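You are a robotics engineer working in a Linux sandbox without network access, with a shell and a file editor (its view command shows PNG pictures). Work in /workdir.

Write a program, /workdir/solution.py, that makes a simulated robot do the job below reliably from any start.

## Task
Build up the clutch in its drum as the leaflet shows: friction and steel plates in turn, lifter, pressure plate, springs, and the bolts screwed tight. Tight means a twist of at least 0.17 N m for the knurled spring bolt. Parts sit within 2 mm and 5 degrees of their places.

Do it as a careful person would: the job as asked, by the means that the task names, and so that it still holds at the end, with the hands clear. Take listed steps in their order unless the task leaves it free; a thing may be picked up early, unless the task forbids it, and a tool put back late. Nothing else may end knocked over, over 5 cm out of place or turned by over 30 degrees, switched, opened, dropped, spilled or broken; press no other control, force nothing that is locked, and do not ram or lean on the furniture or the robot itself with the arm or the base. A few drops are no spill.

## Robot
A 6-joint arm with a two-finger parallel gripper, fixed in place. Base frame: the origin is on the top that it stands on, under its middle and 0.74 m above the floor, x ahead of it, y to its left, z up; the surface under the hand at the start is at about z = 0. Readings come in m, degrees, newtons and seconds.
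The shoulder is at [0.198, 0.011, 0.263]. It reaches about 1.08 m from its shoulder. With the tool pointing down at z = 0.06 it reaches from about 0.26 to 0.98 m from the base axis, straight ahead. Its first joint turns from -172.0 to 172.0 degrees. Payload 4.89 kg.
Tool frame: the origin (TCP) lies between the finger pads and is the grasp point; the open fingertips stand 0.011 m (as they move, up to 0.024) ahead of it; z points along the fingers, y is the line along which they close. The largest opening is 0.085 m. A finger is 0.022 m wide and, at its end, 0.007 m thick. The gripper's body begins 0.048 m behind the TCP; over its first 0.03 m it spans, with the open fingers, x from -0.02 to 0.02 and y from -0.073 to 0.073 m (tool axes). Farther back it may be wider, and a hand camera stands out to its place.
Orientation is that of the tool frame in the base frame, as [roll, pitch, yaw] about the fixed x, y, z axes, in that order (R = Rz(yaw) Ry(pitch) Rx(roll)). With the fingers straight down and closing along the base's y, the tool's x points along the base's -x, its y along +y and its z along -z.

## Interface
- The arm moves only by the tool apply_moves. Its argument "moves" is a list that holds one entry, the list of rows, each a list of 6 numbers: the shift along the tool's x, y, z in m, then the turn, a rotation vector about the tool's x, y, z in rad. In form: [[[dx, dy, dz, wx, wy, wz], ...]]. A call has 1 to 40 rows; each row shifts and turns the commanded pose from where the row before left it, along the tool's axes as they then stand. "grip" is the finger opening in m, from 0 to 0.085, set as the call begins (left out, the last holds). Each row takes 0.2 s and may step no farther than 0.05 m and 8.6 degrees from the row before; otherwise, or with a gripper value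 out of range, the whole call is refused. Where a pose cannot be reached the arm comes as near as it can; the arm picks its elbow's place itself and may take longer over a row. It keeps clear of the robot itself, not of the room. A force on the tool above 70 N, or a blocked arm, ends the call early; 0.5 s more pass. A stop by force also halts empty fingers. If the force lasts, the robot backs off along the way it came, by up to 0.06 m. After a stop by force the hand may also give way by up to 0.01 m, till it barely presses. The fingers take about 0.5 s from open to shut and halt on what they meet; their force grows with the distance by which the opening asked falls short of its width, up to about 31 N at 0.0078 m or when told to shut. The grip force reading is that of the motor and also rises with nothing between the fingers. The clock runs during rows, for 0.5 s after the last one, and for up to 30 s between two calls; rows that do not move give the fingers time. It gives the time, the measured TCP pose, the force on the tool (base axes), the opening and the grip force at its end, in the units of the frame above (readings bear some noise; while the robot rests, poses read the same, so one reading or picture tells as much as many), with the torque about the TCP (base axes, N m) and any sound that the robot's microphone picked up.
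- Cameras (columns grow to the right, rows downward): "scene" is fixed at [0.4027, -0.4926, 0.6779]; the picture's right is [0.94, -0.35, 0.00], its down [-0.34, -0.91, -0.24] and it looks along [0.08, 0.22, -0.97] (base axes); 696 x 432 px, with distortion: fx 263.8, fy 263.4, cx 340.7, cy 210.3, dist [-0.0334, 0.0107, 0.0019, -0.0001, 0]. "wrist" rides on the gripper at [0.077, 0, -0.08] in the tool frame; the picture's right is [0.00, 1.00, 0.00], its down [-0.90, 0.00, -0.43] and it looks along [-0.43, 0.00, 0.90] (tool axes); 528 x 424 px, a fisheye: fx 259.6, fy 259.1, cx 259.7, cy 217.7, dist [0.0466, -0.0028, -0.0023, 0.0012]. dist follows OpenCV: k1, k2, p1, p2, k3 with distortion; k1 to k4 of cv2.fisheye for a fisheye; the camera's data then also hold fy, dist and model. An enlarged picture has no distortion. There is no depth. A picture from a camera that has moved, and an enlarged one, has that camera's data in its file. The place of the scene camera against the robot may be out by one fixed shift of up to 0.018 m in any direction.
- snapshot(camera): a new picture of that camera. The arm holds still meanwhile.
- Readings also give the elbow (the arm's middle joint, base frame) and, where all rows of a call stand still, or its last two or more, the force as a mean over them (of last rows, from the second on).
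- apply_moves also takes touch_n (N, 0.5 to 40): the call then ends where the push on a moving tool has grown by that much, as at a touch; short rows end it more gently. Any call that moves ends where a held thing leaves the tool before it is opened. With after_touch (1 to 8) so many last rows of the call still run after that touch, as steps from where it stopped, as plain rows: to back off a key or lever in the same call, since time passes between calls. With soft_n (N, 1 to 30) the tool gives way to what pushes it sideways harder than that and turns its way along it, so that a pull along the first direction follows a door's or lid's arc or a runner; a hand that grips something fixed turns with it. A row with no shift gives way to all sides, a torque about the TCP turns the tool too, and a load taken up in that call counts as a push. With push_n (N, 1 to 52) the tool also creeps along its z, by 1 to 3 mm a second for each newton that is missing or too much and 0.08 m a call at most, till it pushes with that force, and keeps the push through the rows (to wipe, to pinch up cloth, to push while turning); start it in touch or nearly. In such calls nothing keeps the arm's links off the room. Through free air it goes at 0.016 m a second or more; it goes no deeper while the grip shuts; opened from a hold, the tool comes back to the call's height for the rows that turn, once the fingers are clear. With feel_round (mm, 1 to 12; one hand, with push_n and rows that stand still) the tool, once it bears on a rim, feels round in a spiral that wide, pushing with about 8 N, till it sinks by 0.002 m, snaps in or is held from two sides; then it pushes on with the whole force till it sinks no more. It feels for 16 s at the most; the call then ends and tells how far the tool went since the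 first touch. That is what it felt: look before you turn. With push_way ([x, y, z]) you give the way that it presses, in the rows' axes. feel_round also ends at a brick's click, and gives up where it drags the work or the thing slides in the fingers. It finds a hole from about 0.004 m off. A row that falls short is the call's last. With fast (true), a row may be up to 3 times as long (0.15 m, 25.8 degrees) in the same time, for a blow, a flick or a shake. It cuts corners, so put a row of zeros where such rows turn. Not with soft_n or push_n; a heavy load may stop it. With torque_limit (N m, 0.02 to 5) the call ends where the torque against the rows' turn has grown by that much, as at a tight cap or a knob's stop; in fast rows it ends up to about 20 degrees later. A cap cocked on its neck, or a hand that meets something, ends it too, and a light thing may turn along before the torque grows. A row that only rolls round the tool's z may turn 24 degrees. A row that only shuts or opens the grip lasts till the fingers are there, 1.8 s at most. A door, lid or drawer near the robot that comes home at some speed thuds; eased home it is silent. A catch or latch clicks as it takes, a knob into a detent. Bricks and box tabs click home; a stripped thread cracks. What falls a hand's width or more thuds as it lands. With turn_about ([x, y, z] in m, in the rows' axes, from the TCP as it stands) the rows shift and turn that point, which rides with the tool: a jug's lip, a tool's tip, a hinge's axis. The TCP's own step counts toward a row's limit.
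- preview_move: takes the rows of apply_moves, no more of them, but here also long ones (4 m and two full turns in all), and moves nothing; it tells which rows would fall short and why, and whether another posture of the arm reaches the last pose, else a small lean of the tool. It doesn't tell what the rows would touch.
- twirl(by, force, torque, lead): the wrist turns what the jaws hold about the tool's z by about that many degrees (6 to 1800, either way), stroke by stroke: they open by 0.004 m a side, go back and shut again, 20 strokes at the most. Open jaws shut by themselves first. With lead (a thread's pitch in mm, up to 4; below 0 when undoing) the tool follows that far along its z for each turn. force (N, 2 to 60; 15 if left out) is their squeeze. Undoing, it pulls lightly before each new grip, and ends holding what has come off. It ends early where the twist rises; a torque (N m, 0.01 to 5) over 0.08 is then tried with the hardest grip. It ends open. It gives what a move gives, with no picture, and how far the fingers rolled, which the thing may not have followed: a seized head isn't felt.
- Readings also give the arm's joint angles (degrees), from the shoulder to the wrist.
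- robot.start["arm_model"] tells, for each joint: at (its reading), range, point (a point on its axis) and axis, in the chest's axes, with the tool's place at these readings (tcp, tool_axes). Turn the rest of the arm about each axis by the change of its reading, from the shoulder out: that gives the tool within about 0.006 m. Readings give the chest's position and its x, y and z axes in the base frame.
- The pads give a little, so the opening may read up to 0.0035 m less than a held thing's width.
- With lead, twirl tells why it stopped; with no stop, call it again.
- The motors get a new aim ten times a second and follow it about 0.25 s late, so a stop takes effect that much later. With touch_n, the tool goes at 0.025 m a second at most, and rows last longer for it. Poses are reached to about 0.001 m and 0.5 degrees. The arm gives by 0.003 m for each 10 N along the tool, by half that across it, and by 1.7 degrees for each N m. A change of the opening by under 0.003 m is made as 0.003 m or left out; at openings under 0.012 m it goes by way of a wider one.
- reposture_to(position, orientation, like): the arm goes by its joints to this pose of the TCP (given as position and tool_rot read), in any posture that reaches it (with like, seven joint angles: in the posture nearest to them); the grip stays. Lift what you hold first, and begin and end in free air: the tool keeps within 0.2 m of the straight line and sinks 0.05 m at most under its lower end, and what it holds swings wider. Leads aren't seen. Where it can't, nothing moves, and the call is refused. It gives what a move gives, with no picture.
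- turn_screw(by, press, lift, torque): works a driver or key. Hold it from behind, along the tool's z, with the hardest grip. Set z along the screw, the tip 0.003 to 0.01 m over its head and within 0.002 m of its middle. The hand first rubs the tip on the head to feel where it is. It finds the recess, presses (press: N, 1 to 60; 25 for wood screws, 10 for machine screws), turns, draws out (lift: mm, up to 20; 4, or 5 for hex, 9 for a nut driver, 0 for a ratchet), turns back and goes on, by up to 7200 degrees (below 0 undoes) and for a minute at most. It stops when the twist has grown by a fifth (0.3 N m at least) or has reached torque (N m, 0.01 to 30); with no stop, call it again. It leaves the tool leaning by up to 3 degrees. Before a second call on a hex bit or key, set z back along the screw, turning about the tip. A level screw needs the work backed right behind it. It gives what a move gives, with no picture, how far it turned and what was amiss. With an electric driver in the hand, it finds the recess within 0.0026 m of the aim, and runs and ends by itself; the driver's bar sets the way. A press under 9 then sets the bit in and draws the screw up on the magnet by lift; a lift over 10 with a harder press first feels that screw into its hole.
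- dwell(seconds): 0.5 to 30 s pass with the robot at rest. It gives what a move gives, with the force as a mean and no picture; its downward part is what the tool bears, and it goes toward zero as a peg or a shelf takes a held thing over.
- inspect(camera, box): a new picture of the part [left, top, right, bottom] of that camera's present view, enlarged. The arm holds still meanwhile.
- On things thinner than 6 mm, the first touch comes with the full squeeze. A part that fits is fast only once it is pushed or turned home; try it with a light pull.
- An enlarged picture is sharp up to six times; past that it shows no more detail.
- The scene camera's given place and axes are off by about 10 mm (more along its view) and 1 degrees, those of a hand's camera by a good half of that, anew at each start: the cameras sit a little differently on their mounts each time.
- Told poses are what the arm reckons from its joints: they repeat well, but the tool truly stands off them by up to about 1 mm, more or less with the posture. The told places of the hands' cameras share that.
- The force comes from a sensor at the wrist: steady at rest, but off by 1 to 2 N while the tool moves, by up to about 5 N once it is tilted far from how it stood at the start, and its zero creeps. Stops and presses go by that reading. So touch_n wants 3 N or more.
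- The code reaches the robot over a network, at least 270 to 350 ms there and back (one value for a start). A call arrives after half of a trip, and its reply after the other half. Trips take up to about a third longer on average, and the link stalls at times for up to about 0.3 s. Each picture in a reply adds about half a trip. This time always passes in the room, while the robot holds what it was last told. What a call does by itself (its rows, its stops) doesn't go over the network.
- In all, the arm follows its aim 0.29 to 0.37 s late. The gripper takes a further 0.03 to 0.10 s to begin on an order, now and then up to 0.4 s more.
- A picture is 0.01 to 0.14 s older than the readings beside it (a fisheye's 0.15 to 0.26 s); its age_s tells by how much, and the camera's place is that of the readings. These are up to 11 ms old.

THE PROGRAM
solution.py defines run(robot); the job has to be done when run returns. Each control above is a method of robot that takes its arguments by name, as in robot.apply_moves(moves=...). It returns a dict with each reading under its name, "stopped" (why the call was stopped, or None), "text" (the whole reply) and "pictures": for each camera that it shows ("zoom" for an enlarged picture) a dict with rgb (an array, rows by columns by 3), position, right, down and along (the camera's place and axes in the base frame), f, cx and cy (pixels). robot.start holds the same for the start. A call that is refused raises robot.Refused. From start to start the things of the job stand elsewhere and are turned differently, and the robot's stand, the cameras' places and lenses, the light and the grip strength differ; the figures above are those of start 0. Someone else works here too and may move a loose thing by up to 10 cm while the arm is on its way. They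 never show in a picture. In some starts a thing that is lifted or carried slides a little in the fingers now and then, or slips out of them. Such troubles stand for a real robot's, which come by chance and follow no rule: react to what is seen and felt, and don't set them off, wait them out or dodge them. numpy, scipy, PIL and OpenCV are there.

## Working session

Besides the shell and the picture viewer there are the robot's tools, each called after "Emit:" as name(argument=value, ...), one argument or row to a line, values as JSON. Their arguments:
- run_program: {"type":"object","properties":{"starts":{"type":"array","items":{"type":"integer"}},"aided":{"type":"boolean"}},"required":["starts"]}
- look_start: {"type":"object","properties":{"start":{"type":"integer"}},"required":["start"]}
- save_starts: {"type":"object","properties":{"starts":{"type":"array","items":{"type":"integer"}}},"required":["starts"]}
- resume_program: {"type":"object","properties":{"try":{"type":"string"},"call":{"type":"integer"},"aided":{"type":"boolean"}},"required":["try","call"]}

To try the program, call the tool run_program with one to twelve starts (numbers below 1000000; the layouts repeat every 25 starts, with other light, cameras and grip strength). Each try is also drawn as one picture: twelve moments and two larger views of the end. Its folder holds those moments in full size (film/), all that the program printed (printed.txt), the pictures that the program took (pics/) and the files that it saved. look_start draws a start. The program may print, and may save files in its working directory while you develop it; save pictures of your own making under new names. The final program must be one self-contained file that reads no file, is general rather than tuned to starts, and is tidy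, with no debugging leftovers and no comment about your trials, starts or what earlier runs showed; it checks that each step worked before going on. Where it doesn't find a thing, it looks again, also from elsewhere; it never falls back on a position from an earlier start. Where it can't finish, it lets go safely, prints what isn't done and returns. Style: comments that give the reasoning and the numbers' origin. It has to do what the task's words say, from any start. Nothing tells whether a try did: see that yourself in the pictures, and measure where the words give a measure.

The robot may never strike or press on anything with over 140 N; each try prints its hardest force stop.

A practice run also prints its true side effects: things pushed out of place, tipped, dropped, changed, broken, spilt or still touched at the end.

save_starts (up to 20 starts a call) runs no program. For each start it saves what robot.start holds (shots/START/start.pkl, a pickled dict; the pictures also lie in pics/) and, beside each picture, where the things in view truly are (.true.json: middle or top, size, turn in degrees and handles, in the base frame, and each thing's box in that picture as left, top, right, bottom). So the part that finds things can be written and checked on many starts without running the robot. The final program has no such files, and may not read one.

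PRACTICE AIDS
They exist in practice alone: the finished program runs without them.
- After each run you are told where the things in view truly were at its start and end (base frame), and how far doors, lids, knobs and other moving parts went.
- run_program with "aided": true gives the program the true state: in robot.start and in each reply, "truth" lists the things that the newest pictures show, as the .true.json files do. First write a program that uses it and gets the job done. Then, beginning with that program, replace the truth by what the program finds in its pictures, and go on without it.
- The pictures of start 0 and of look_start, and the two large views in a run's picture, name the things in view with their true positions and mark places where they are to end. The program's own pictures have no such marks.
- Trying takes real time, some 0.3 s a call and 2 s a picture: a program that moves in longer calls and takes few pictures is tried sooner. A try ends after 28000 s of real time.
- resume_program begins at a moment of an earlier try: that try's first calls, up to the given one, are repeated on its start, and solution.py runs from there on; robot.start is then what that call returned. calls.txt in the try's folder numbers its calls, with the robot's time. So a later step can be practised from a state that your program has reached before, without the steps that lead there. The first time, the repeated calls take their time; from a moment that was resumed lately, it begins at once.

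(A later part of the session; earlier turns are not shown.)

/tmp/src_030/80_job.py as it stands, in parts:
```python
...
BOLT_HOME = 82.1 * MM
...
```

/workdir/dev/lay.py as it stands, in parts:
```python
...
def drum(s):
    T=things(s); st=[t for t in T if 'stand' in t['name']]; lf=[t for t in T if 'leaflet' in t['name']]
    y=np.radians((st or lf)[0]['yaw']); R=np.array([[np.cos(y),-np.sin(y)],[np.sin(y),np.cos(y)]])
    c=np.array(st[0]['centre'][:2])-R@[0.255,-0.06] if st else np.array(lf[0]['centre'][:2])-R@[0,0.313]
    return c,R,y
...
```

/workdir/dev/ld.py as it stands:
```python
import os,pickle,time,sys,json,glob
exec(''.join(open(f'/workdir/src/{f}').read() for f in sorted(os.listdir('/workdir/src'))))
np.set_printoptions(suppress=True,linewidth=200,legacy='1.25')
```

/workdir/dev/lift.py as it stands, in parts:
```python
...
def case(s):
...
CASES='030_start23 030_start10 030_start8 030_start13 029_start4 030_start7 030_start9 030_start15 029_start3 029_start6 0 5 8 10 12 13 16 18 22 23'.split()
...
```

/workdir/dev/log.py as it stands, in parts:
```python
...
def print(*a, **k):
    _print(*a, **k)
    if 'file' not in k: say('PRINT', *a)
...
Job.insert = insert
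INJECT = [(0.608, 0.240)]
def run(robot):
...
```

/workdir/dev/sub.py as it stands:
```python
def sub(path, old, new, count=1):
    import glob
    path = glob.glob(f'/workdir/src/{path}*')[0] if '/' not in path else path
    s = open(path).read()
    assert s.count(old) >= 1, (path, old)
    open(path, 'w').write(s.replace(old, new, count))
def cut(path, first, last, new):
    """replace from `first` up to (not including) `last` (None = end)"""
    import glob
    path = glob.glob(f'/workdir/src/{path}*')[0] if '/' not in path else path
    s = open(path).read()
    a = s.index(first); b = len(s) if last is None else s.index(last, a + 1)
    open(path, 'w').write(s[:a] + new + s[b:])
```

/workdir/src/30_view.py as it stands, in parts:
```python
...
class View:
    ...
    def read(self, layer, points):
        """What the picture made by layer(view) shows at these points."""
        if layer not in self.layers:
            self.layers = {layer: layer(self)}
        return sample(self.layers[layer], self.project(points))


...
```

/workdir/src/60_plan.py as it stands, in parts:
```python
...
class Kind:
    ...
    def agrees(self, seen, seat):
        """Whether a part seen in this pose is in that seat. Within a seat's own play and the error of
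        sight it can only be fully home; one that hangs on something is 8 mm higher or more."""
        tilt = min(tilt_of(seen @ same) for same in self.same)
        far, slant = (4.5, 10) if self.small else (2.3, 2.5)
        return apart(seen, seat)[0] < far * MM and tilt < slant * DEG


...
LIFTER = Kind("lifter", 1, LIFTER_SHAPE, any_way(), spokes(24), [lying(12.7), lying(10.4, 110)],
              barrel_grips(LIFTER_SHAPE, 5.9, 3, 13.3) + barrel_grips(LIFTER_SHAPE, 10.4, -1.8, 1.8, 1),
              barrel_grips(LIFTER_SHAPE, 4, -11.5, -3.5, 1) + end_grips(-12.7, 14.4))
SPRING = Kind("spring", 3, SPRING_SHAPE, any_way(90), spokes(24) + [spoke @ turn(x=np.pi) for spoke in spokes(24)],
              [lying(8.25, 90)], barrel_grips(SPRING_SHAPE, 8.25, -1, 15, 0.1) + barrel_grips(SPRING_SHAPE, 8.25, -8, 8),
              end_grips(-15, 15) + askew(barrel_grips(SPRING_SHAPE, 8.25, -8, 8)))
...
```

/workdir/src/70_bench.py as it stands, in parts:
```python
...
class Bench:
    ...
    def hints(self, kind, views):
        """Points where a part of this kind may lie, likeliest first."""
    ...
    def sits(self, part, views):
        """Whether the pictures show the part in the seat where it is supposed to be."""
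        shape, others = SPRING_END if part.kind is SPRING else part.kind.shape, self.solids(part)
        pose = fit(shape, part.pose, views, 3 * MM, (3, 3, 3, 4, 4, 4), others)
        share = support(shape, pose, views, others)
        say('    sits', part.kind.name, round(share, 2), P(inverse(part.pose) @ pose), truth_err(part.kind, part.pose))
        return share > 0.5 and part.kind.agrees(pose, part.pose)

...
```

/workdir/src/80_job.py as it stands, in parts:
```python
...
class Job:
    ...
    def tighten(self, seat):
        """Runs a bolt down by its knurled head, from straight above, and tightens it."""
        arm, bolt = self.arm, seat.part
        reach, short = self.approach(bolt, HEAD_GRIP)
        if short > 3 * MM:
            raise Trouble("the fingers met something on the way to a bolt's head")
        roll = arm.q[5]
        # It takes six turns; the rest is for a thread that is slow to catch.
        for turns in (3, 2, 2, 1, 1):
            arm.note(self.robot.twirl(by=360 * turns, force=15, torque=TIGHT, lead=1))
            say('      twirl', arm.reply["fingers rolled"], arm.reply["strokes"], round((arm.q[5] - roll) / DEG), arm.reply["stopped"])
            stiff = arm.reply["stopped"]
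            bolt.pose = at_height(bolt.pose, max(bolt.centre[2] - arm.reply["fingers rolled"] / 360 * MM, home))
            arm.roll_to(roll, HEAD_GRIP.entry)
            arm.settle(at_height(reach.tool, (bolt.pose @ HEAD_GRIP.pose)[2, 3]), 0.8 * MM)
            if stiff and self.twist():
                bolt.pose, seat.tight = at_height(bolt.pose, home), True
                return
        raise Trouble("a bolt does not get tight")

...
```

```bash
cd /workdir; cat src/20_arm.py src/60_plan.py; cat dev/lift.py dev/revt.py
```

```text
# -------------------------------------------------------------------------------------- motion

class Arm:
    """Moves the arm along checked paths and keeps track of its commanded pose."""

    def __init__(self, robot):
        self.robot = robot
        self.kin = Kinematics(robot.start)
        self.note(robot.start)
        self.opening = min(self.gap, OPEN)

    def note(self, reply):
        self.reply = reply
        self.aim = self.pose = shift(*reply["position"])
        self.pose[:3, :3] = Rotation.from_euler("xyz", reply["tool_rot"], degrees=True).as_matrix()
        self.q = np.delete(reply["joint angles"], 2) * DEG
        self.side = np.sign(self.q[4])
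        self.gap = reply["finger_gap"]
        self.force = np.array(reply.get("mean force", reply["contact_force"]))

    def room(self, poses, q, gap, solids, load=None, enough=0.03):
        """The free distance round arm, hand and load (spheres in the tool frame) at each pose;
        -1 where the pose is out of reach."""
        room = np.where(np.isfinite(q).all(1), enough, -1.0)
        live = np.flatnonzero(room > 0)
        if len(live):
            outer, upper, base = self.kin.link_spheres(q[live])
            inner = np.concatenate([upper, base], 1)
            bulk = place_spheres(poses[live], HAND_BULK)
            room[live] = np.min([room_between(bulk, inner), room_between(outer[:, 4::2], inner) - 0.015,
                                 room_between(bulk[:, -1:], outer[:, :8]) + 0.012,
                                 room_round(np.concatenate([outer, upper], 1), solids, enough)], 0)
        for group in [HAND_BODY] + finger_spheres(gap) + ([] if load is None else [load]):
            live = np.flatnonzero(room > -3 * MM)
            if len(live):
                room[live] = np.minimum(room[live], room_round(place_spheres(poses[live], group), solids, enough))
        return room

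    def follow(self, poses, grip=None, **options):
        """Runs through the poses, one row each. Returns why the arm stopped early, or None."""
        if grip is not None:
            self.opening = options["grip"] = float(np.clip(grip, 0, OPEN))
        for first in range(0, len(poses), 40):
            batch = poses[first:first + 40]
            steps = [inverse(a) @ b for a, b in zip([self.aim] + batch, batch)]
            rows = [[*map(float, step[:3, 3]), *map(float, rotvec(step))] for step in steps]
            self.note(self.robot.apply_moves(moves=[rows], **options))
            options.pop("grip", None)
            if any(key.startswith("out of reach") for key in self.reply):
                raise Trouble("the arm fell short of a pose")
            if "left the tool" in (self.reply["stopped"] or ""):
                raise Slipped("the part left the fingers")
            if self.reply["stopped"]:
                return self.reply["stopped"]
            self.aim = batch[-1]
        return None

    def glide(self, poses, grip=None):
        """A move through free air. At its end the arm stands where it is commanded, give or take
        half a millimetre, so the reading is used to keep the reckoned command from drifting."""
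        stopped = self.follow(poses + poses[-1:] * 2, grip)
        if stopped:
            raise Trouble(stopped)
        far, turned = apart(self.aim, self.pose)
        self.aim = blend(self.aim, self.pose, 1.0 if far > 3 * MM or turned > 1.5 * DEG else 0.3)

    def line(self, pose, step=0.01):
        self.glide(straight(self.aim, pose, step))

    def roll_to(self, angle, grip=None):
        """Turns the last joint alone to this angle."""
        by = angle - self.q[5]
        self.glide([self.aim @ turn(z=part) for part in np.linspace(0, by, 2 + int(abs(by) / (20 * DEG)))[1:]], grip)

    def feel(self, way, force=4.0, step=1.5 * MM):
        """Shifts the tool by this vector unless it meets something first; tells whether it did."""
        return bool(self.follow(straight(self.aim, shift(*way) @ self.aim, step), touch_n=force))

    def rest(self, rows=2, grip=None):
        self.follow([self.aim] * rows, grip)

    def settle(self, pose, tolerance=0.3 * MM):
        """Nudges the tool onto the pose: single moves end up to 1 mm and half a degree off."""
        for _ in range(5):
            far, turned = apart(self.pose, pose)
            if far < tolerance and turned < 0.6 * DEG:
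                break
            nudged = blend(self.pose, pose, 0.75) @ inverse(self.pose) @ self.aim
            self.follow(straight(self.aim, nudged, 5 * MM) + [nudged])

    def route(self, start, end, gap, solids, load):
        """Tool poses on a free path between two sets of joint angles; None if none is found.
        A way is a row of points in the terms of Kinematics.to_plane."""
        kin, ends = self.kin, np.array([start, end])
        tcp = kin.poses(ends)[:, :3, 3]
        end_room = self.room(kin.poses(ends), ends, gap, solids, load)

        def is_free(way):
            if not (kin.spare(kin.from_plane(way)) >= min(kin.spare(start), 0) - DEG).all():
                return False
            q = self._even_steps(way)
            poses = kin.poses(q)
            # 20 mm of room on the way; less only close to an end that has less itself.
            from_ends = np.linalg.norm(poses[:, None, :3, 3] - tcp, axis=-1)
            need = np.minimum((np.minimum(end_room, 0.012) - MM + 0.1 * from_ends).min(1), 0.02)
            return (self.room(poses, q, gap, solids, load) >= need).all()

        a, b = kin.to_plane(ends)
        ways = itertools.chain(filter(is_free, self._arches(a, b, *tcp[:, 2])), self._detours(a, b, is_free))
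        return next((kin.poses(self._even_steps(way)) for way in ways), None)

    def _arches(self, a, b, first_height, last_height):
        """Ways up, across and down again. The low ones come first, so that a load that slips has not
        far to fall."""
        kin, share = self.kin, np.linspace(0, 1, 41)
        for height, bulge in itertools.product((0, 0.07, 0.1, 0.13, 0.17, 0.23, 0.3, 0.38),
                                               (0, 0.08, -0.08, 0.18, -0.2)):
            across = np.linspace(a, b, len(share))
            wanted = np.maximum(np.linspace(first_height, last_height, len(share)), height)
            at_shoulder_height = across * [1, 0, 0, 1, 1, 1] + [0, 0.5, 0, 0, 0, 0]
            across[:, 2] = wanted - kin.poses(kin.from_plane(at_shoulder_height))[:, 2, 3]
            across[:, 1] += bulge * abs(np.sin(np.pi * share)) ** 0.5
            across[:, 1] = np.minimum(across[:, 1], kin.longest_reach(across[:, 2]))
            yield np.vstack([np.linspace(a, across[0], 12), across, np.linspace(across[-1], b, 12)])

    @staticmethod
    def _detours(a, b, is_free):
        """For the tight spots: grows a tree of free legs from either end, by chance, and joins them."""
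        chance, stride = np.random.default_rng(0), np.array([0.15, 0.06, 0.06, 0.25, 0.25, 0.35])
        trees = [a[None]], [b[None]]
        for order in (1, -1) * 200:
            own, other = trees[::order]
            way = own[chance.integers(len(own))]
            tip = way[-1] + chance.uniform(0, 0.4) * (other[0][0] - way[-1]) + chance.normal(size=6) * stride
            leg = np.linspace(way[-1], tip, 12)
            if is_free(leg):
                own.append(np.vstack([way, leg]))
                nearest = min(other, key=lambda branch: np.linalg.norm((branch[-1] - tip) / stride))
                bridge = np.linspace(tip, nearest[-1], 30)
                if is_free(bridge):
                    yield np.vstack([own[-1], bridge, nearest[::-1]])[::order]

    def _even_steps(self, way):
        """Joint angles along a way in rows of at most 35 mm and 7 degrees, eased in and out."""
        q = self.kin.from_plane(way)
        poses = self.kin.poses(q)
        turns = Rotation.from_matrix(poses[:, :3, :3])
        cost = np.max([np.linalg.norm(np.diff(poses[:, :3, 3], axis=0), axis=1) / 0.035,
                       (turns[:-1].inv() * turns[1:]).magnitude() / (7 * DEG),
                       abs(np.diff(q, axis=0)).max(1) / (9 * DEG)], 0)
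        done = np.r_[0, np.cumsum(cost + 1e-9)]
        pace = np.r_[0.3, 0.65, np.ones(max(0, int(np.ceil(done[-1] - 1.9)))), 0.65, 0.3]
        marks = np.r_[0, np.cumsum(pace)] * done[-1] / pace.sum()
        return self.kin.from_plane(np.stack([np.interp(marks, done, column) for column in way.T], 1))

    def _take(self, route, goal, grip=None):
        """The model is a little off the readings; that is faded out so that both ends are exact."""
        start, end = inverse(route[0]) @ self.aim, inverse(route[-1]) @ goal
        self.glide([route[i] @ blend(start, end, i / (len(route) - 1)) for i in range(1, len(route))], grip)

    def _gates(self, end, *bulk):
        """Free places to take the wrist to its other side, on the way to these joint angles. With the
        hand held level that is a small swing of one joint."""
        for height, share, reach in itertools.product((0.02, 0.1, 0.25), (0.5, 0, 1), (0.45, 0.35, 0.6)):
            swing, *_, roll = self.q + share * (end - self.q)
            gate = self.kin.from_plane([[swing, reach, height, 90 * DEG, self.side * lean * DEG, roll]
                                        for lean in range(20, -21, -10)])
            if self.room(self.kin.poses(gate), gate, *bulk).min() > 0.028:
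                yield gate[0], gate[-1]

    def _change_side(self, end, *bulk):
        """Changes the wrist's side, which rows cannot command, if there is a way on from there."""
        for before, after in itertools.islice(self._gates(end, *bulk), 3):
            route = self.route(self.q, before, *bulk)
            if route is not None and self.route(after, end, *bulk) is not None:
                self._take(route, route[-1])
                pose = self.kin.poses(after)[0]
                angles = Rotation.from_matrix(pose[:3, :3]).as_euler("xyz", degrees=True)
                self.note(self.robot.reposture_to(position=pose[:3, 3].tolist(), orientation=angles.tolist(),
                                                  like=np.insert(after / DEG, 2, 0).tolist()))
                return

    def travel(self, goal, side, solids, grip=None, load=None):
        """Goes to the goal through free air; tells whether there was a way."""
        end, bulk = self.kin.joints(goal, side)[0], (max(self.gap, grip or 0), solids, load)
        if not np.isfinite(end).all():
            return False
        if side != self.side:
            self._change_side(end, *bulk)
        route = self.route(self.q, end, *bulk) if side == self.side else None
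        if route is not None:
            self._take(route, goal, grip)
        return route is not None


# ------------------------------------------------------------------------------ grips and plans

# pose: the tool in the part's frame. width: the gap at which the fingers meet the part. entry, squeeze
# and release: the gaps asked for on the way in, to take hold, and to let go. berth: the least room
# that the hand needs. skew: how the tool stands turned from its pose till the fingers square the part up.
Grip = namedtuple("Grip", "pose width entry squeeze release cost berth skew", defaults=[np.eye(4)])
# A tool pose at a part, the wrist's side, and the direction of the straight way out.
Reach = namedtuple("Reach", "cost tool side way")
Move = namedtuple("Move", "cost grip pick place")
RUN_IN = 45 * MM


def pinch(pose, width, depth, cost, play=10, berth=0.8):
    """Fingers closing on something that wide, their tips depth past the pose's origin (mm)."""
    return Grip(pose @ shift(z=depth * MM - fingertip(width * MM)), width * MM, (width + play) * MM, 0,
                (width + play) * MM, cost, berth * MM)


def pinches(frame, width, length, cost=0.0, bulk=np.zeros((0, 3)), play=10):
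    """Grips across the frame's y, at every angle to its z, along which a pad touches the part for
    at most that length (mm). The more of that line lies well within the pad, the less the part
    can swivel. The fingers keep clear of the points in bulk."""
    line = np.linspace(-length / 2, length / 2, 15)[:, None] * UP * MM
    grips = []
    for pitch, aside, depth in itertools.product(compass(36), range(-9, 10, 3), (1.5, 3, 4.5, 7, 10)):
        pose = turn(y=pitch) @ shift(aside * MM)
        x, _, z = carry(inverse(pose), line).T / MM
        held = ramp(np.minimum(11 - abs(x), depth - z), 0, 3.5).mean()
        x, y, z = carry(inverse(frame @ pose), bulk[:, :3]).T / MM
        in_the_way = (abs(abs(y) - width / 2 - 9.1) < 9) & (abs(x) < 12) & (z < depth + 1)
        if held > 0.3 and not in_the_way.any():
            grips.append(pinch(frame @ pose, width, depth, cost + 0.6 / held, play))
    return grips


def barrel_grips(shape, radius, low, high, cost=0.0):
    return pinches(shift(z=(low + high) / 2 * MM), 2 * radius, high - low, cost, shape.edges)


def end_grips(low, high):
    """End to end: of use only to fetch a part out of a corner."""
    return [pinch(shift(z=(low + high) / 2 * MM) @ turn(x=side * DEG) @ shift(aside * MM), high - low, depth,
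                  2 + abs(aside) / 10 + 2 / depth)
            for side in (-90, 90) for aside in range(-9, 10, 3) for depth in (2, 4, 6)]


def askew(grips):
    """Closing pads swing a lying cylinder into line, so the hand may also come at it slantwise."""
    return [grip._replace(skew=turn(x=angle * DEG), entry=grip.entry + abs(angle) / 2 * MM, cost=grip.cost + abs(angle) / 30)
            for grip in grips if grip.cost < 1.35 for angle in (-33, -17, 17, 33)]


def spread_grips(width, top, yaws):
    """The basket leaves no room outside a plate, so the fingers spread inside its bore. Only
    their last 5 mm are thin enough to go in."""
    return [Grip(turn(z=yaw) @ FINGERS_DOWN @ shift(z=(4.7 - top) * MM - fingertip(width * MM)), width * MM,
                 (width - 9) * MM, OPEN, (width - 5) * MM, 0.0, 0.0) for yaw in yaws]


def wall_grips(underside):
    """A plate pinched by its 13 mm wall, between two tabs or teeth. The inner pad bears on the bore
    with its two edges alone, and both must reach below the plate: that allows a lean of 14 degrees.
    On a bare top, the fingertips have to go right down to the plate's underside."""
    wall = turn(z=22.5 * DEG) @ shift(y=55.3 * MM) @ FINGERS_DOWN
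    return ([pinch(wall @ side @ turn(y=lean * DEG), 13.3, 4.6 + abs(lean) / 30, 1.5 + (lean / 15) ** 4, 14, 0.3)
             for side in spokes(2) for lean in (0, 6, -6, 10, -10, 14, -14)]
            + [pinch(wall @ side, 13.3, underside, 4, 14, -1) for side in spokes(2)])


def boss_grips():
    """The pressure plate is held by its boss, clear of its face and of the ribs that run up to it."""
    bulk = np.vstack([copies(polyline([(12, 0, 8), (32, 0, 4)]), spokes(3, first=np.pi))]
                     + [circle(radius, 0.5) for radius in (16, 24)])
    return [grip for spoke in spokes(12)[:4] for grip in pinches(spoke @ shift(z=10 * MM), 24.2, 10, 0, bulk, 12)]


class Kind:
    """A kind of part. postures: those to look for; same: the turns that leave it looking the same;
    rests: how it lies on a flat top; grips: those to fit it with; fetch: more grips, with which a
    part that lies awkwardly is first laid somewhere better."""

    def __init__(self, name, count, shape, postures, same, rests, grips, fetch=()):
        self.name, self.count, self.shape, self.postures = name, count, shape, postures
        self.same, self.rests, self.grips, self.all_grips = np.array(same), rests, grips, grips + list(fetch)
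        self.size = np.linalg.norm(shape.edges[:, :3], axis=1).max()
        self.small = self.size < 0.04
        self.spheres = np.pad(shape.edges[::len(shape.edges) // 60, :3], ((0, 0), (0, 1)))

    def agrees(self, seen, seat):
        """Whether a part seen in this pose is in that seat. Within a seat's own play and the error of
        sight it can only be fully home; one that hangs on something is 8 mm higher or more."""
        tilt = min(tilt_of(seen @ same) for same in self.same)
        far, slant = (4.5, 10) if self.small else (2.3, 2.5)
        return apart(seen, seat)[0] < far * MM and tilt < slant * DEG


def lying(height, tilt=0):
    return shift(z=height * MM) @ turn(y=tilt * DEG)


FRICTION = Kind("friction plate", 3, FRICTION_SHAPE, spokes(120)[:15], spokes(8), [lying(1.75)],
                spread_grips(81.5, 1.5, compass(48)[:6]), wall_grips(1.75))
# The flat backs of the pads on two teeth square a steel plate up.
STEEL = Kind("steel plate", 2, STEEL_SHAPE, spokes(120)[:15], spokes(8), [lying(1)], spread_grips(77, 1, [0]), wall_grips(1))
PRESSURE = Kind("pressure plate", 1, PRESSURE_SHAPE, spokes(72)[:24], spokes(3), [lying(17)], boss_grips())
LIFTER = Kind("lifter", 1, LIFTER_SHAPE, any_way(), spokes(24), [lying(12.7), lying(10.4, 110)],
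              barrel_grips(LIFTER_SHAPE, 5.9, 3, 13.3) + barrel_grips(LIFTER_SHAPE, 10.4, -1.8, 1.8, 1),
              barrel_grips(LIFTER_SHAPE, 4, -11.5, -3.5, 1) + end_grips(-12.7, 14.4))
SPRING = Kind("spring", 3, SPRING_SHAPE, any_way(90), spokes(24) + [spoke @ turn(x=np.pi) for spoke in spokes(24)],
              [lying(8.25, 90)], barrel_grips(SPRING_SHAPE, 8.25, -1, 15, 0.1) + barrel_grips(SPRING_SHAPE, 8.25, -8, 8),
              end_grips(-15, 15) + askew(barrel_grips(SPRING_SHAPE, 8.25, -8, 8)))
BOLT = Kind("bolt", 3, BOLT_SHAPE, any_way(), spokes(24), [lying(12, 90)], barrel_grips(BOLT_SHAPE, 12, -5.4, 4.8),
            barrel_grips(BOLT_SHAPE, 2.85, -25, -9, 1.5) + end_grips(-27, 6))
KINDS = [FRICTION, STEEL, PRESSURE, SPRING, BOLT, LIFTER]


class Site:
    """A place where a part is taken up or set down, and how well the hand gets at it there.
    cost (grips x ways to hold the hand) is a first, hopeful rating till refine is called."""

    def __init__(self, arm, kind, pose, grips, solids, taking=False, seat=False):
        self.arm, self.kind, self.grips, self.solids, self.seat = arm, kind, grips, solids, seat
        self.refined = np.zeros(len(grips), bool)
        self.gaps = np.array([grip.entry if taking else grip.release for grip in grips])
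        self.berths = np.array([grip.berth for grip in grips])
        self.sides = np.repeat([1, -1], len(kind.same))
        self.frames = pose @ np.tile(kind.same, (2, 1, 1))
        self.hands = np.array([grip.skew @ grip.pose if taking else grip.pose for grip in grips])
        # Best is an upright hand whose fingers close level, with no joint near its limit.
        tipped, upward = (self.hands[:, :3, axis] @ self.frames[:, 2, :3].T for axis in (1, 2))
        lean = np.arccos(-upward.clip(-1, 1))
        self.cost = np.where(lean < 68 * DEG, 0.3 * (lean / (50 * DEG)) ** 4 + 2 * abs(tipped) + 0.8 * (self.sides < 0), np.inf)
        widths = np.array([grip.width for grip in grips])
        for width in set(widths):
            live = np.argwhere(np.isfinite(self.cost) & (widths == width)[:, None])
            for batch in np.array_split(live, len(live) // 8000 + 1):
                self.cost[tuple(batch.T)] += self.rough_cost(*batch.T, width)

    def tools(self, indices, ways):
        return self.frames[ways] @ self.hands[indices]

    def rough_cost(self, indices, ways, width):
        """Rates grips of one width by the joints, the fingertips and some of the hand's body."""
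        tools, kin = self.tools(indices, ways), self.arm.kin
        cost = np.nan_to_num(0.5 * ramp(kin.spare(kin.joints(tools, self.sides[ways])), 12 * DEG, 0), nan=np.inf)
        tips = np.array([(x * PAD_HALF_WIDTH, y * (width / 2 + 3.5 * MM * (1 + back)), fingertip(width), 0)
                         for x, y, back in CORNERS])
        for spheres in (tips, HAND_BODY[1::4]):
            live = np.flatnonzero(np.isfinite(cost))
            room = room_round(place_spheres(tools[live], spheres), self.solids, MM)
            cost[live[room < self.berths[indices[live]]]] = np.inf
        return cost

    def room(self, tools, sides, gap):
        return self.arm.room(tools, self.arm.kin.joints(tools, sides), gap, self.solids, enough=5 * MM)

    def refine(self, indices):
        """Rates these grips with the whole arm. The fingertips must come close to what the part
        lies on, so the room to spare at their sides is judged 4 mm higher."""
        fresh = np.isin(np.arange(len(self.grips)), indices) & ~self.refined
        self.refined |= fresh
        for gap in set(self.gaps[fresh]):
            live = np.nonzero(np.isfinite(self.cost) & (fresh & (self.gaps == gap))[:, None])
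            room, higher = (self.room(shift(z=up) @ self.tools(*live), self.sides[live[1]], gap) for up in (0, 4 * MM))
            self.cost[live] += np.where(np.minimum(room, higher) < self.berths[live[0]], np.inf,
                                        1.5 * ramp(higher, 5 * MM, 0) ** 2 + 0.7 * ramp(room, 1.5 * MM, 0))

    def reach(self, index):
        """The best Reach for a grip that has a straight way in and out; None if none has."""
        self.refine([index])
        load = place_spheres(inverse(self.grips[index].pose)[None], self.kind.spheres)[0]
        for which in np.argsort(self.cost[index])[:np.isfinite(self.cost[index]).sum()][:4]:
            tool, side = self.tools(index, which), self.sides[which]
            back = -tool[:3, 2]
            for way in unit([UP] if self.seat else [UP, UP + back, back] + [back + at[:3, 0] / 2 for at in spokes(6)]):
                poses = np.array([shift(*way * out) @ tool for out in np.linspace(0, RUN_IN, 10)])
                # Neither the hand nor the part may come closer to anything than it is at the site.
                hand = self.room(poses, side, self.gaps[index])
                part = room_round(place_spheres(poses, load), [] if self.seat else self.solids)
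                if hand.min() > min(hand[0], 3 * MM) - 0.5 * MM and part.min() > min(part[0], 0) - 0.5 * MM:
                    return Reach(self.cost[index, which], tool, side, way)
        return None


def plan_move(pick, place):
    """The cheapest Move between two sites, or None. Grips are tried in the order of their first rating."""
    own = np.array([grip.cost for grip in pick.grips])

    def totals():
        return own + pick.cost.min(1) + place.cost.min(1)

    hoped, best = totals(), Move(np.inf, None, None, None)
    order = np.argsort(hoped)[:np.isfinite(hoped).sum()]
    for first in range(0, len(order), 40):
        batch = order[first:first + 40]
        if hoped[batch[0]] > best.cost - 0.15:
            break
        pick.refine(batch)
        place.refine(batch[totals()[batch] < best.cost])
        for index in batch[np.argsort(totals()[batch])]:
            if totals()[index] < best.cost:
                ends = pick.reach(index), place.reach(index)
                if all(ends) and own[index] + ends[0].cost + ends[1].cost < best.cost:
                    best = Move(own[index] + ends[0].cost + ends[1].cost, pick.grips[index], *ends)
    return best if best.grip else None
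exec(open('/workdir/dev/revt.py').read())
FX={**pickle.load(open('dev/fx0.pkl','rb')),**pickle.load(open('dev/fx1.pkl','rb'))}
KK=dict(fri=FRICTION,ste=STEEL,pre=PRESSURE,spr=SPRING,bol=BOLT)
def case(s):
    if s.isdigit():
        s=int(s); L=load(s); D,fix=CAL[s]; F=FX[s]; T=truths(L)
        b=Bench(None,None); b.drum,b.leaflet,b.fixtures=D,F[0],dict(zip(LOW_FIXTURES,F[1:])); b.arm=types.SimpleNamespace(kin=types.SimpleNamespace(foot=np.array([.06,0,.263])))
        b.loose=[Part(KK[k],o['P']) for k in KK for o in pickle.load(open(f'dev/loc_{k}.pkl','rb')) if o['s']==s]
        vs=[V(e,fix) for e in L if e['tag']=='survey']
        for v in vs: v.target[2]=0.015
    else:
        L=load(f'runs/{s}/L.pkl'); E=L['L']; T=[t for e in E for t in e['truth']]
        i0=next(i for i,e in enumerate(E) if 'examine' in e.get('by',[])); i1=next(i for i,e in enumerate(E) if 'confirm' in e.get('by',[]))
        b=bench_at(L,i1); b.loose=[p for p in b.loose if p.kind is not LIFTER]
        vs=[VV(e) for e in E[:i0] if 'sweep' in e.get('by',[])]
    return b,vs,np.array([t['centre'] for t in T if 'lifter' in t['name']][0])
CASES='030_start23 030_start10 030_start8 030_start13 029_start4 030_start7 030_start9 030_start15 029_start3 029_start6 0 5 8 10 12 13 16 18 22 23'.split()
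if sys.argv[0].endswith('lift.py'):
  for s in CASES[int(sys.argv[1])::2]:
    b,vs,c=case(s); t=time.time()
    W=b.fixed()+[ROBOT_COLUMN]+[so for p in b.loose if p.kind is PRESSURE for so in p.solids]
    postures=[np.eye(4)]+[a@turn(y=110*DEG) for a in spokes(16)]
    mats=[so for f,p in b.fixtures.items() if f.ribs for so in f.at(p)]; plates=[p.solids[0] for p in b.loose if not p.kind.small]
    sock=STAND.at(b.fixtures[STAND])[1:5]
    ok=lambda v,p:np.linalg.norm(np.cross(unit(c-v.eye),p-c))<0.012
    H=sorted([(a,ok(v,p)) for v in vs for a,p in outlines(LIFTER_SHAPE,postures,v,mats)],reverse=True); t1=time.time()
    S=sorted([(a,ok(v,p)) for v in vs for a,p in spots(LIFTER_SHAPE,v,W,mats+sock,plates)],reverse=True)
    G=sorted([(a,j,p) for j,v in enumerate(vs) for a,p in spots(LIFTER_SHAPE,v,W,mats+sock,plates) if not ok(v,p)],key=lambda h:-h[0])[:4]
    pickle.dump([(vs[j].read(raw,level_grid(p,0.04,0.6*MM)),f'{s[-7:]} {a:.2f}') for a,j,p in G],open(f'/tmp/G_{s}.pkl','wb'))
    f=lambda H:' '.join(f"{a:.2f}{'*' if o else ''}" for a,o in H[:6])+str([(i,round(a,2)) for i,(a,o) in enumerate(H) if o][:1])
    print(s,c[2],round(t1-t),round(time.time()-t1),f(H),'|',f(S),flush=True)
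# replays review / confirm / examine offline on logged pictures
exec(open('/workdir/dev/data.py').read())
import types
K={k.name:k for k in KINDS}
def say(*a): print(*a)
def truth_err(k,p): return ''
def P(T): return f"({T[0,3]/MM:.1f} {T[1,3]/MM:.1f} {T[2,3]/MM:.1f} y{yaw_of(T)/DEG:.0f} t{tilt_of(T)/DEG:.0f})"
def bench_at(L,i,n=2):
    E=L['L']; b=Bench(None,None); b.drum,b.leaflet,b.fixtures=L['drum'],L['leaflet'],{LOW_FIXTURES[k]:p for k,p in L['fixtures'].items()}
    b.arm=types.SimpleNamespace(kin=types.SimpleNamespace(foot=np.array([.06,0,.263])))
    for nm,p,f in E[i]['parts']: (b.fitted if f else b.loose).append(Part(K[nm],p))
    it=itertools.cycle([VV(e) for e in E[i:i+n]])
    b.camera=types.SimpleNamespace(go_see=lambda *a:True,shoot=lambda *a:next(it))
    return b
def VV(e): return View(e['pic'],e['fix'],hand_blocks(e['tool'],e['gap']),e['target'])
if __name__=='__main__' and sys.argv[0].endswith('revt.py'):
    for s,i,kind in ((4,115,BOLT),(6,112,SPRING)):
        L=load(f'runs/029_start{s}/L.pkl'); b=bench_at(L,i); print([p.kind.name for p in b.review(b.fitted[-1:]+b.fitted[8:9])]); p=b.fitted.pop()
        if s==6: b.fitted.pop(8)
        r=b.examine([kind],np.r_[p.centre[:2],0.075]); print(r and P(r.pose),[(t['centre'],t['tilt']) for t in L['L'][i]['truth'] if 'spring' in t['name']])
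    L=load('runs/029_start4/L.pkl')
    for i in (86,94,112):
        b=bench_at(L,i,1); b.confirm(min(b.loose,key=lambda p:np.linalg.norm(p.centre-L['L'][i]['target'])))
```

```bash
cd /workdir; cat > /tmp/e.py <<'EOF'
exec(open('/workdir/dev/sub.py').read())
sub('80', "        roll = arm.q[5]\n", "        roll, home = arm.q[5], self.bench.drum[2, 3] + BOLT_HOME\n")
sub('70', "        return share > 0.5 and part.kind.agrees(pose, part.pose)", "        # Half of a spring's end may be lost in glare, while an empty cup shows nothing like it.\n        return share > (0.3 if part.kind is SPRING else 0.5) and part.kind.agrees(pose, part.pose)")
sub('/workdir/dev/log.py', "INJECT = [(0.608, 0.240)]", "INJECT = []")
EOF
python /tmp/e.py; cat dev/mock.py; cat dev/data.py; cat dev/holdt.py
```

```text
# whole job on a kinematic mock; layouts from old survey data (number) or from a run folder
exec(open('/workdir/dev/data.py').read())
import traceback
KK=dict(fri=FRICTION,ste=STEEL,pre=PRESSURE,lif=LIFTER,spr=SPRING,bol=BOLT)
VERB=os.environ.get('V')
def say(*a): pass
def P(T): return f"({T[0,3]/MM:.0f} {T[1,3]/MM:.0f} {T[2,3]/MM:.0f} t{tilt_of(T)/DEG:.0f})"
class Mock:
    class Refused(Exception): pass
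    def __init__(s,start):
        s.start=start; a=Arm(s); s.kin=a.kin; s.pose=a.pose; s.side=a.side; s.gap=a.gap; s.t=0; s.turns=0; s.flips=0
    def rep(s,**k):
        lim=s.kin.limits.copy(); s.kin.limits+=np.array([-3,3])*DEG
        q=s.kin.joints(s.pose,s.side)[0]; s.kin.limits=lim
        assert np.isfinite(q).all(),'unreachable'
        return dict(dict(stopped=None,t=s.t,position=s.pose[:3,3].tolist(),tool_rot=Rotation.from_matrix(s.pose[:3,:3]).as_euler('xyz',degrees=True),contact_force=[0,0,0],ft_torque=[0,0,0.3*(s.gap<0.03)],finger_gap=s.gap,finger_force=0,**{'joint angles':np.insert(q/DEG,2,0)}),**k)
    def apply_moves(s,moves,grip=None,**k):
        assert 1<=len(moves[0])<=40
        for r in moves[0]:
            roll=np.linalg.norm(r[:5])<1e-9
            assert np.linalg.norm(r[:3])<=0.05 and np.linalg.norm(r[3:])<=(24 if roll else 8.6)*DEG,r
            s.pose=s.pose@shift(*r[:3])@turn(*r[3:]); s.t+=0.2
        s.t+=1
        if grip is not None: s.gap=grip if grip else (J.grip.width if J.held else 0.024)
        return s.rep()
    def reposture_to(s,position,orientation,like):
        s.pose=shift(*position); s.pose[:3,:3]=Rotation.from_euler('xyz',orientation,degrees=True).as_matrix(); s.side=np.sign(like[5]); s.flips+=1; s.t+=3
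        return s.rep()
    def twirl(s,by,**k):
        s.turns+=by/360; stop=s.turns>6; s.t+=by/13
        if stop: s.turns=0
        return s.rep(stopped='rose' if stop else None,strokes=1,**{'fingers rolled':by})
def survey(b):
    b.arm.line(shift(z=max(0.34-b.arm.pose[2,3],0))@b.arm.pose,0.02)
    if S.isdigit():
        s=int(S); F={**pickle.load(open('dev/fx0.pkl','rb')),**pickle.load(open('dev/fx1.pkl','rb'))}[s]
        b.drum,b.leaflet,b.fixtures=CAL[s][0],F[0],dict(zip(LOW_FIXTURES,F[1:]))
        b.loose=[Part(KK[k],b.at_rest(KK[k],o['P'])) for k in KK for o in pickle.load(open(f'dev/loc_{k}.pkl','rb')) if o['s']==s]
    else:
        L=pickle.load(open(S+'/L.pkl','rb')); b.drum,b.leaflet,b.fixtures=L['drum'],L['leaflet'],{LOW_FIXTURES[i]:p for i,p in L['fixtures'].items()}
        parts=next((e['parts'] for e in L['L'] if 'confirm' in e.get('by',[])),L['parts'])
        b.loose=[Part(KK[n[:3]],p) for n,p,f in parts]
    lf,b.leaflet=b.leaflet,None; b.hover(b.drum[:3,3],0); b.leaflet=lf
    print('  missing',[k.name for k in KINDS if b.missing(k)]) if len(b.loose)<13 else 0
def review(b):
    m=b.drum[:3,3]+0.085*UP; E=[]
    for _ in range(2):
        assert b.camera.go_see(m,0.17,b.solids(),UP,E); E.append((b.arm.pose@b.camera.mount)[:3,3]-m)
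    return []
_lose=Job.lose
def lose(j,part):
    _lose(j,part); j.strays.pop(); part.pose=j.bench.at_rest(part.kind,shift(z=-SPREAD_RISE*bool(j.grip and j.grip.squeeze and 0))@part.pose); j.bench.loose.append(part)
def search(b,kind):
    p=Part(kind[0],b.drum); p.pose=next(b.parking(p))[0]; b.loose.append(p)
_take=Job.take
ln=lambda T:int(round(np.arccos(-T[2,2].clip(-1,1))/DEG))
def take(j,part,m):
    aside=traceback.extract_stack()[-2].name=='lay_aside'
    if VERB or aside or m.cost>2.5: OUT.append(f"{'*' if aside else ''}{part.kind.name[:3]}{P(part.pose)} {m.cost:.1f} w{m.grip.width/MM:.0f} {ln(m.pick.tool)}/{ln(m.place.tool)}")
    _take(j,part,m)
_go=Job.go_to
def go_to(j,reach,gap=None):
    try: _go(j,reach,gap)
    except Trouble:
        if not os.environ.get('D'): raise
        a=j.arm; load = None if j.held is None else place_spheres(inverse(j.grip.pose)[None], j.held.kind.spheres)[0]
        goal=shift(*reach.way*RUN_IN)@reach.tool; e=a.kin.joints(goal,reach.side)[0]; W=j.bench.solids(); g=max(a.gap,gap or 0)
        print('NOWAY',j.held and j.held.kind.name,P(a.pose),(a.q/DEG).round(),'->',P(goal),(e/DEG).round(),'gap',g)
        ends=np.array([a.q,e]); print(' end room',a.room(a.kin.poses(ends),ends,g,W,load)/MM)
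        c=a.kin.to_plane(ends)
        for k in (0,1):
            w=np.tile(c[k],(8,1)); w[:,2]+=np.arange(8)*0.03; q=a.kin.from_plane(w); print(' up',(a.room(a.kin.poses(q),q,g,W,load)/MM).round(),(a.kin.spare(q)/DEG).round())
        for up in (0,0.1,0.2):
            w=np.linspace(c[0],c[1],14); w[:,2]+=up; q=a.kin.from_plane(w); print(' across',up,(a.room(a.kin.poses(q),q,g,W,load)/MM).round(),(a.room(a.kin.poses(q),q,g,[],load)/MM).round(),(a.kin.spare(q)/DEG).min().round())
        raise SystemError
Job.go_to=go_to; Bench.look_in=lambda b:0; Bench.sits=lambda *a:False
Bench.survey,Bench.review,Bench.confirm,Bench.search,Job.check_hold,Job.lose,Job.take=survey,review,lambda *a:True,search,lambda j:None,lose,take
for S in sys.argv[1:]:
    n=int(S.split('start')[-1])%25; OUT=[]; t=time.time()
    R=Mock(pickle.load(open(f'shots/{n}/start.pkl','rb'))); J=Job(R)
    try: J.work(); J.stand_clear()
    except SystemError: pass
    except Exception: traceback.print_exc(limit=-4)
    print(S,'undone',len(J.undone()),'t',round(R.t),'flips',R.flips,'cpu',round(time.time()-t),'MB',__import__('resource').getrusage(0).ru_maxrss//1000,' | '.join(OUT),flush=True)
exec(open('/workdir/dev/ld.py').read())
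STARTS=[0,3,5,8,10,12,13,15,16,18,22,23]
def load(s):
    p=s if isinstance(s,str) else f'/workdir/runs/{"023" if s==4 else "024"}_start{s}/L.pkl'
    L=pickle.load(open(p,'rb'))
    for e in (L['L'] if isinstance(L,dict) else L): e['pic']['rgb']=cv2.imdecode(e['pic']['rgb'],1)
    return L
def mont(ims,n,out,W=None,labels=None):
    ims=[np.clip(i,0,255).astype(np.uint8) for i in ims]
    ims=[np.dstack([i]*3) if i.ndim==2 else i for i in ims]
    if W: ims=[cv2.resize(i,(W,int(i.shape[0]*W/i.shape[1])),interpolation=cv2.INTER_AREA if W<i.shape[1] else cv2.INTER_CUBIC) for i in ims]
    h=max(i.shape[0] for i in ims); w=max(i.shape[1] for i in ims)
    o=np.zeros((h*((len(ims)+n-1)//n),w*n,3),np.uint8)
    for k,i in enumerate(ims):
        i=np.ascontiguousarray(i)
        if labels: cv2.putText(i,str(labels[k]),(3,12),0,0.42,(0,255,255),1)
        o[k//n*h:k//n*h+i.shape[0],k%n*w:k%n*w+i.shape[1]]=i
    cv2.imwrite(out,o[...,::-1])
def truths(L):
    T={}
    for e in L:
        for t in e['truth'] or []: T[(t['name'],round(t['centre'][0],2),round(t['centre'][1],2))]=t
    return list(T.values())
def V(e,fix=np.eye(4)):
    v=View(e['pic'],fix,hand_blocks(e['tool'],e['gap'])); v.target=v.hit([264,264],0.01); return v
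def draw(shape,pose,v,im=None,k=1,others=(),reach=0.8e-3):
    im=cv2.resize(v.rgb,None,fx=k,fy=k,interpolation=cv2.INTER_CUBIC) if im is None else im
    p,a,g,o,s=find_edges(shape,pose,[v],reach,others); j=np.arange(len(p)),(s/(1+(o/5e-4)**2)).argmax(1); o,s=o[j],s[j]
    for q,oo,ss in zip(v.project(p),o,s):
        cv2.circle(im,tuple(int(c) for c in ((q+0.5)*k-0.5)*16),16,(0,255,0) if ss>0.5 and abs(oo)<max(4e-4,0.8*v.grain(pose[:3,3])) else (255,0,255),-1,cv2.LINE_AA,4)
    return im
def wire(solids,v,im=None,col=(0,255,0)):
    im=v.rgb.copy() if im is None else im
    for so in solids:
        if so.is_tube:
            E=[(np.array([np.cos(a)*so.size[1],np.sin(a)*so.size[1],z]),np.array([np.cos(a+.27)*so.size[1],np.sin(a+.27)*so.size[1],z])) for a in compass(24) for z in(-so.size[2],so.size[2])]
        else: E=[(a*so.size,b*so.size) for a in CORNERS for b in CORNERS if abs(a-b).sum()==2]
        for a,b in E:
            P=carry(so.pose,np.linspace(a,b,30)); P=P[carry(inverse(v.pose),P)[:,2]>0.02]
            if len(P)>1: cv2.polylines(im,[v.project(P).clip(-1e4,1e4).astype(np.int32)],False,col,1)
    return im
CAL=pickle.load(open('/workdir/dev/cal.pkl','rb'))
def raw(v): return v.rgb
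# replays check_hold offline on logged pictures; optional injected error of the nominal hold
exec(open('/workdir/dev/data.py').read())
import sys, types
K={k.name:k for k in KINDS}
def terr(kind,pose,TR):
    key = {'spring': 'clutch spring'}.get(kind.name, kind.name)
    c = carry(pose, [0, 0, {'bolt': -0.0105, 'lifter': 0.001,'pressure plate':-0.0005}.get(kind.name, 0)])
    T = [t for t in TR if key in t['name']]
    if not T: return None
    t = min(T, key=lambda t: np.linalg.norm(t['centre'] - c)); return (c-t['centre'])/MM
LOG=[{}]; OUT=[]
def say(*a): OUT.append(a)
def truth_err(k,p): return ''
def P(T): return ''
inj=np.array([float(x) for x in sys.argv[1].split(',')])
R={}
for d in sys.argv[2:]:
    L=load(d+'/L.pkl')
    for i,e in enumerate(L['L'] if isinstance(L,dict) else L):
        if 'hold' not in e: continue
        kind=K[e['kind']]
        v=View(e['pic'],e['fix'],hand_blocks(e['tool'],e['gap']),e['target'])
        j=Job.__new__(Job); j.arm=types.SimpleNamespace(pose=e['tool'],gap=e['gap'])
        j.camera=types.SimpleNamespace(shoot=lambda *a:v,mount=inverse(e['tool'])@v.pose)
        e0=terr(kind,e['tool']@e['hold'],e['truth'])
        if e0 is None: continue
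        hold=e['hold'] if np.linalg.norm(e0)<1.5 else inverse(e['tool'])@shift(*-e0*MM)@e['tool']@e['hold']
        h=shift(*inj[:3]*MM)@hold; h[:3,:3]=turn(y=inj[3]*DEG)[:3,:3]@h[:3,:3]
        j.held=Part(kind,None); j.grip=kind.grips[0]._replace(pose=inverse(h)); j.back_down=lambda:None
        try: j.check_hold()
        except Trouble: R.setdefault(kind.name,[]).append((np.nan,)*4); continue
        got=inverse(j.grip.pose)
        R.setdefault(kind.name,[]).append((apart(got,hold)[0]/MM,np.arccos(np.clip(got[:3,2]@hold[:3,2],-1,1))/DEG,OUT[-1][1][0],OUT[-1][1][1:].max()))
for k,r in R.items():
    r=np.array(r); print(f'{k:15}',len(r),'lost',np.isnan(r[:,0]).sum(),*[f'{n} {np.nanpercentile(r[:,c],[0,50,90,100]).round(2 if c>1 else 1)}' for c,n in enumerate(('mm','deg','firm','free'))])
```

```bash
cd /workdir; grep -n "roll, home" src/80_job.py; grep -n "0.3 if part.kind is SPRING" src/70_bench.py; grep -n "^INJECT" dev/log.py; export OMP_NUM_THREADS=1; (python dev/mock.py 0 16 > /tmp/m1.txt 2>&1 &) ; python dev/mock.py runs/030_start8 > /tmp/m2.txt 2>&1; sleep 60; cat /tmp/m1.txt /tmp/m2.txt
```

```text
375:        roll, home = arm.q[5], self.bench.drum[2, 3] + BOLT_HOME
230:        return share > (0.3 if part.kind is SPRING else 0.5) and part.kind.agrees(pose, part.pose)
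85:INJECT = []
0 undone 0 t 1439 flips 2 cpu 52 MB 151 *ste(935 -319 15 t0) 1.5 w13 0/0 | *lif(544 -401 10 t110) 1.2 w12 0/0 | lif(600 -44 10 t110) 2.7 w21 60/50 | *spr(55 -248 8 t90) 2.9 w16 50/50 | bol(396 -181 12 t90) 3.1 w24 33/60
16 undone 0 t 1436 flips 2 cpu 26 MB 151 *ste(994 -331 15 t0) 2.6 w13 14/14 | *ste(997 -163 15 t0) 2.0 w13 6/6 | *bol(194 -180 12 t90) 1.4 w24 20/20
runs/030_start8 undone 0 t 1459 flips 4 cpu 69 MB 178 *lif(326 174 10 t110) 1.6 w21 20/20 | lif(70 372 10 t110) 2.9 w21 60/50 | *spr(376 292 19 t89) 3.3 w30 1/15 | *bol(200 378 12 t90) 0.7 w24 10/10
```

```bash
cd /workdir; export OMP_NUM_THREADS=1; cat > dev/hintt.py <<'EOF'
exec(open('/workdir/dev/lift.py').read())
for s in CASES[int(sys.argv[1])::2]:
    b,vs,c=case(s); t=time.time()
    H=b.hints(LIFTER,vs); tried=[]; known=[p.centre for p in b.loose if p.kind.small]; rank=None
    for p in H:
        if all(np.linalg.norm((p-o)[:2])>LIFTER.size for o in tried+known):
            tried.append(p)
            if np.linalg.norm((p-c)[:2])<0.02 and rank is None: rank=len(tried)-1
    print(s,'rank',rank,'of',len(tried),round(time.time()-t),'s',flush=True)
EOF
(timeout 500 python dev/hintt.py 0 > /tmp/h0.txt 2>&1 &); timeout 500 python dev/hintt.py 1 > /tmp/h1.txt 2>&1; sleep 5; cat /tmp/h0.txt /tmp/h1.txt
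```

```text
030_start23 rank 0 of 151 25 s
030_start8 rank 0 of 200 27 s
029_start4 rank 0 of 196 31 s
030_start9 rank 0 of 106 21 s
029_start3 rank 0 of 201 26 s
0 rank 0 of 62 9 s
8 rank None of 24 4 s
12 rank 0 of 100 10 s
16 rank 0 of 63 9 s
030_start10 rank 0 of 144 24 s
030_start13 rank 0 of 176 24 s
030_start7 rank 0 of 146 21 s
030_start15 rank 0 of 121 24 s
029_start6 rank 0 of 134 24 s
5 rank 4 of 58 9 s
10 rank 0 of 73 10 s
13 rank 0 of 70 10 s
18 rank 0 of 39 6 s
23 rank 0 of 62 9 s
```

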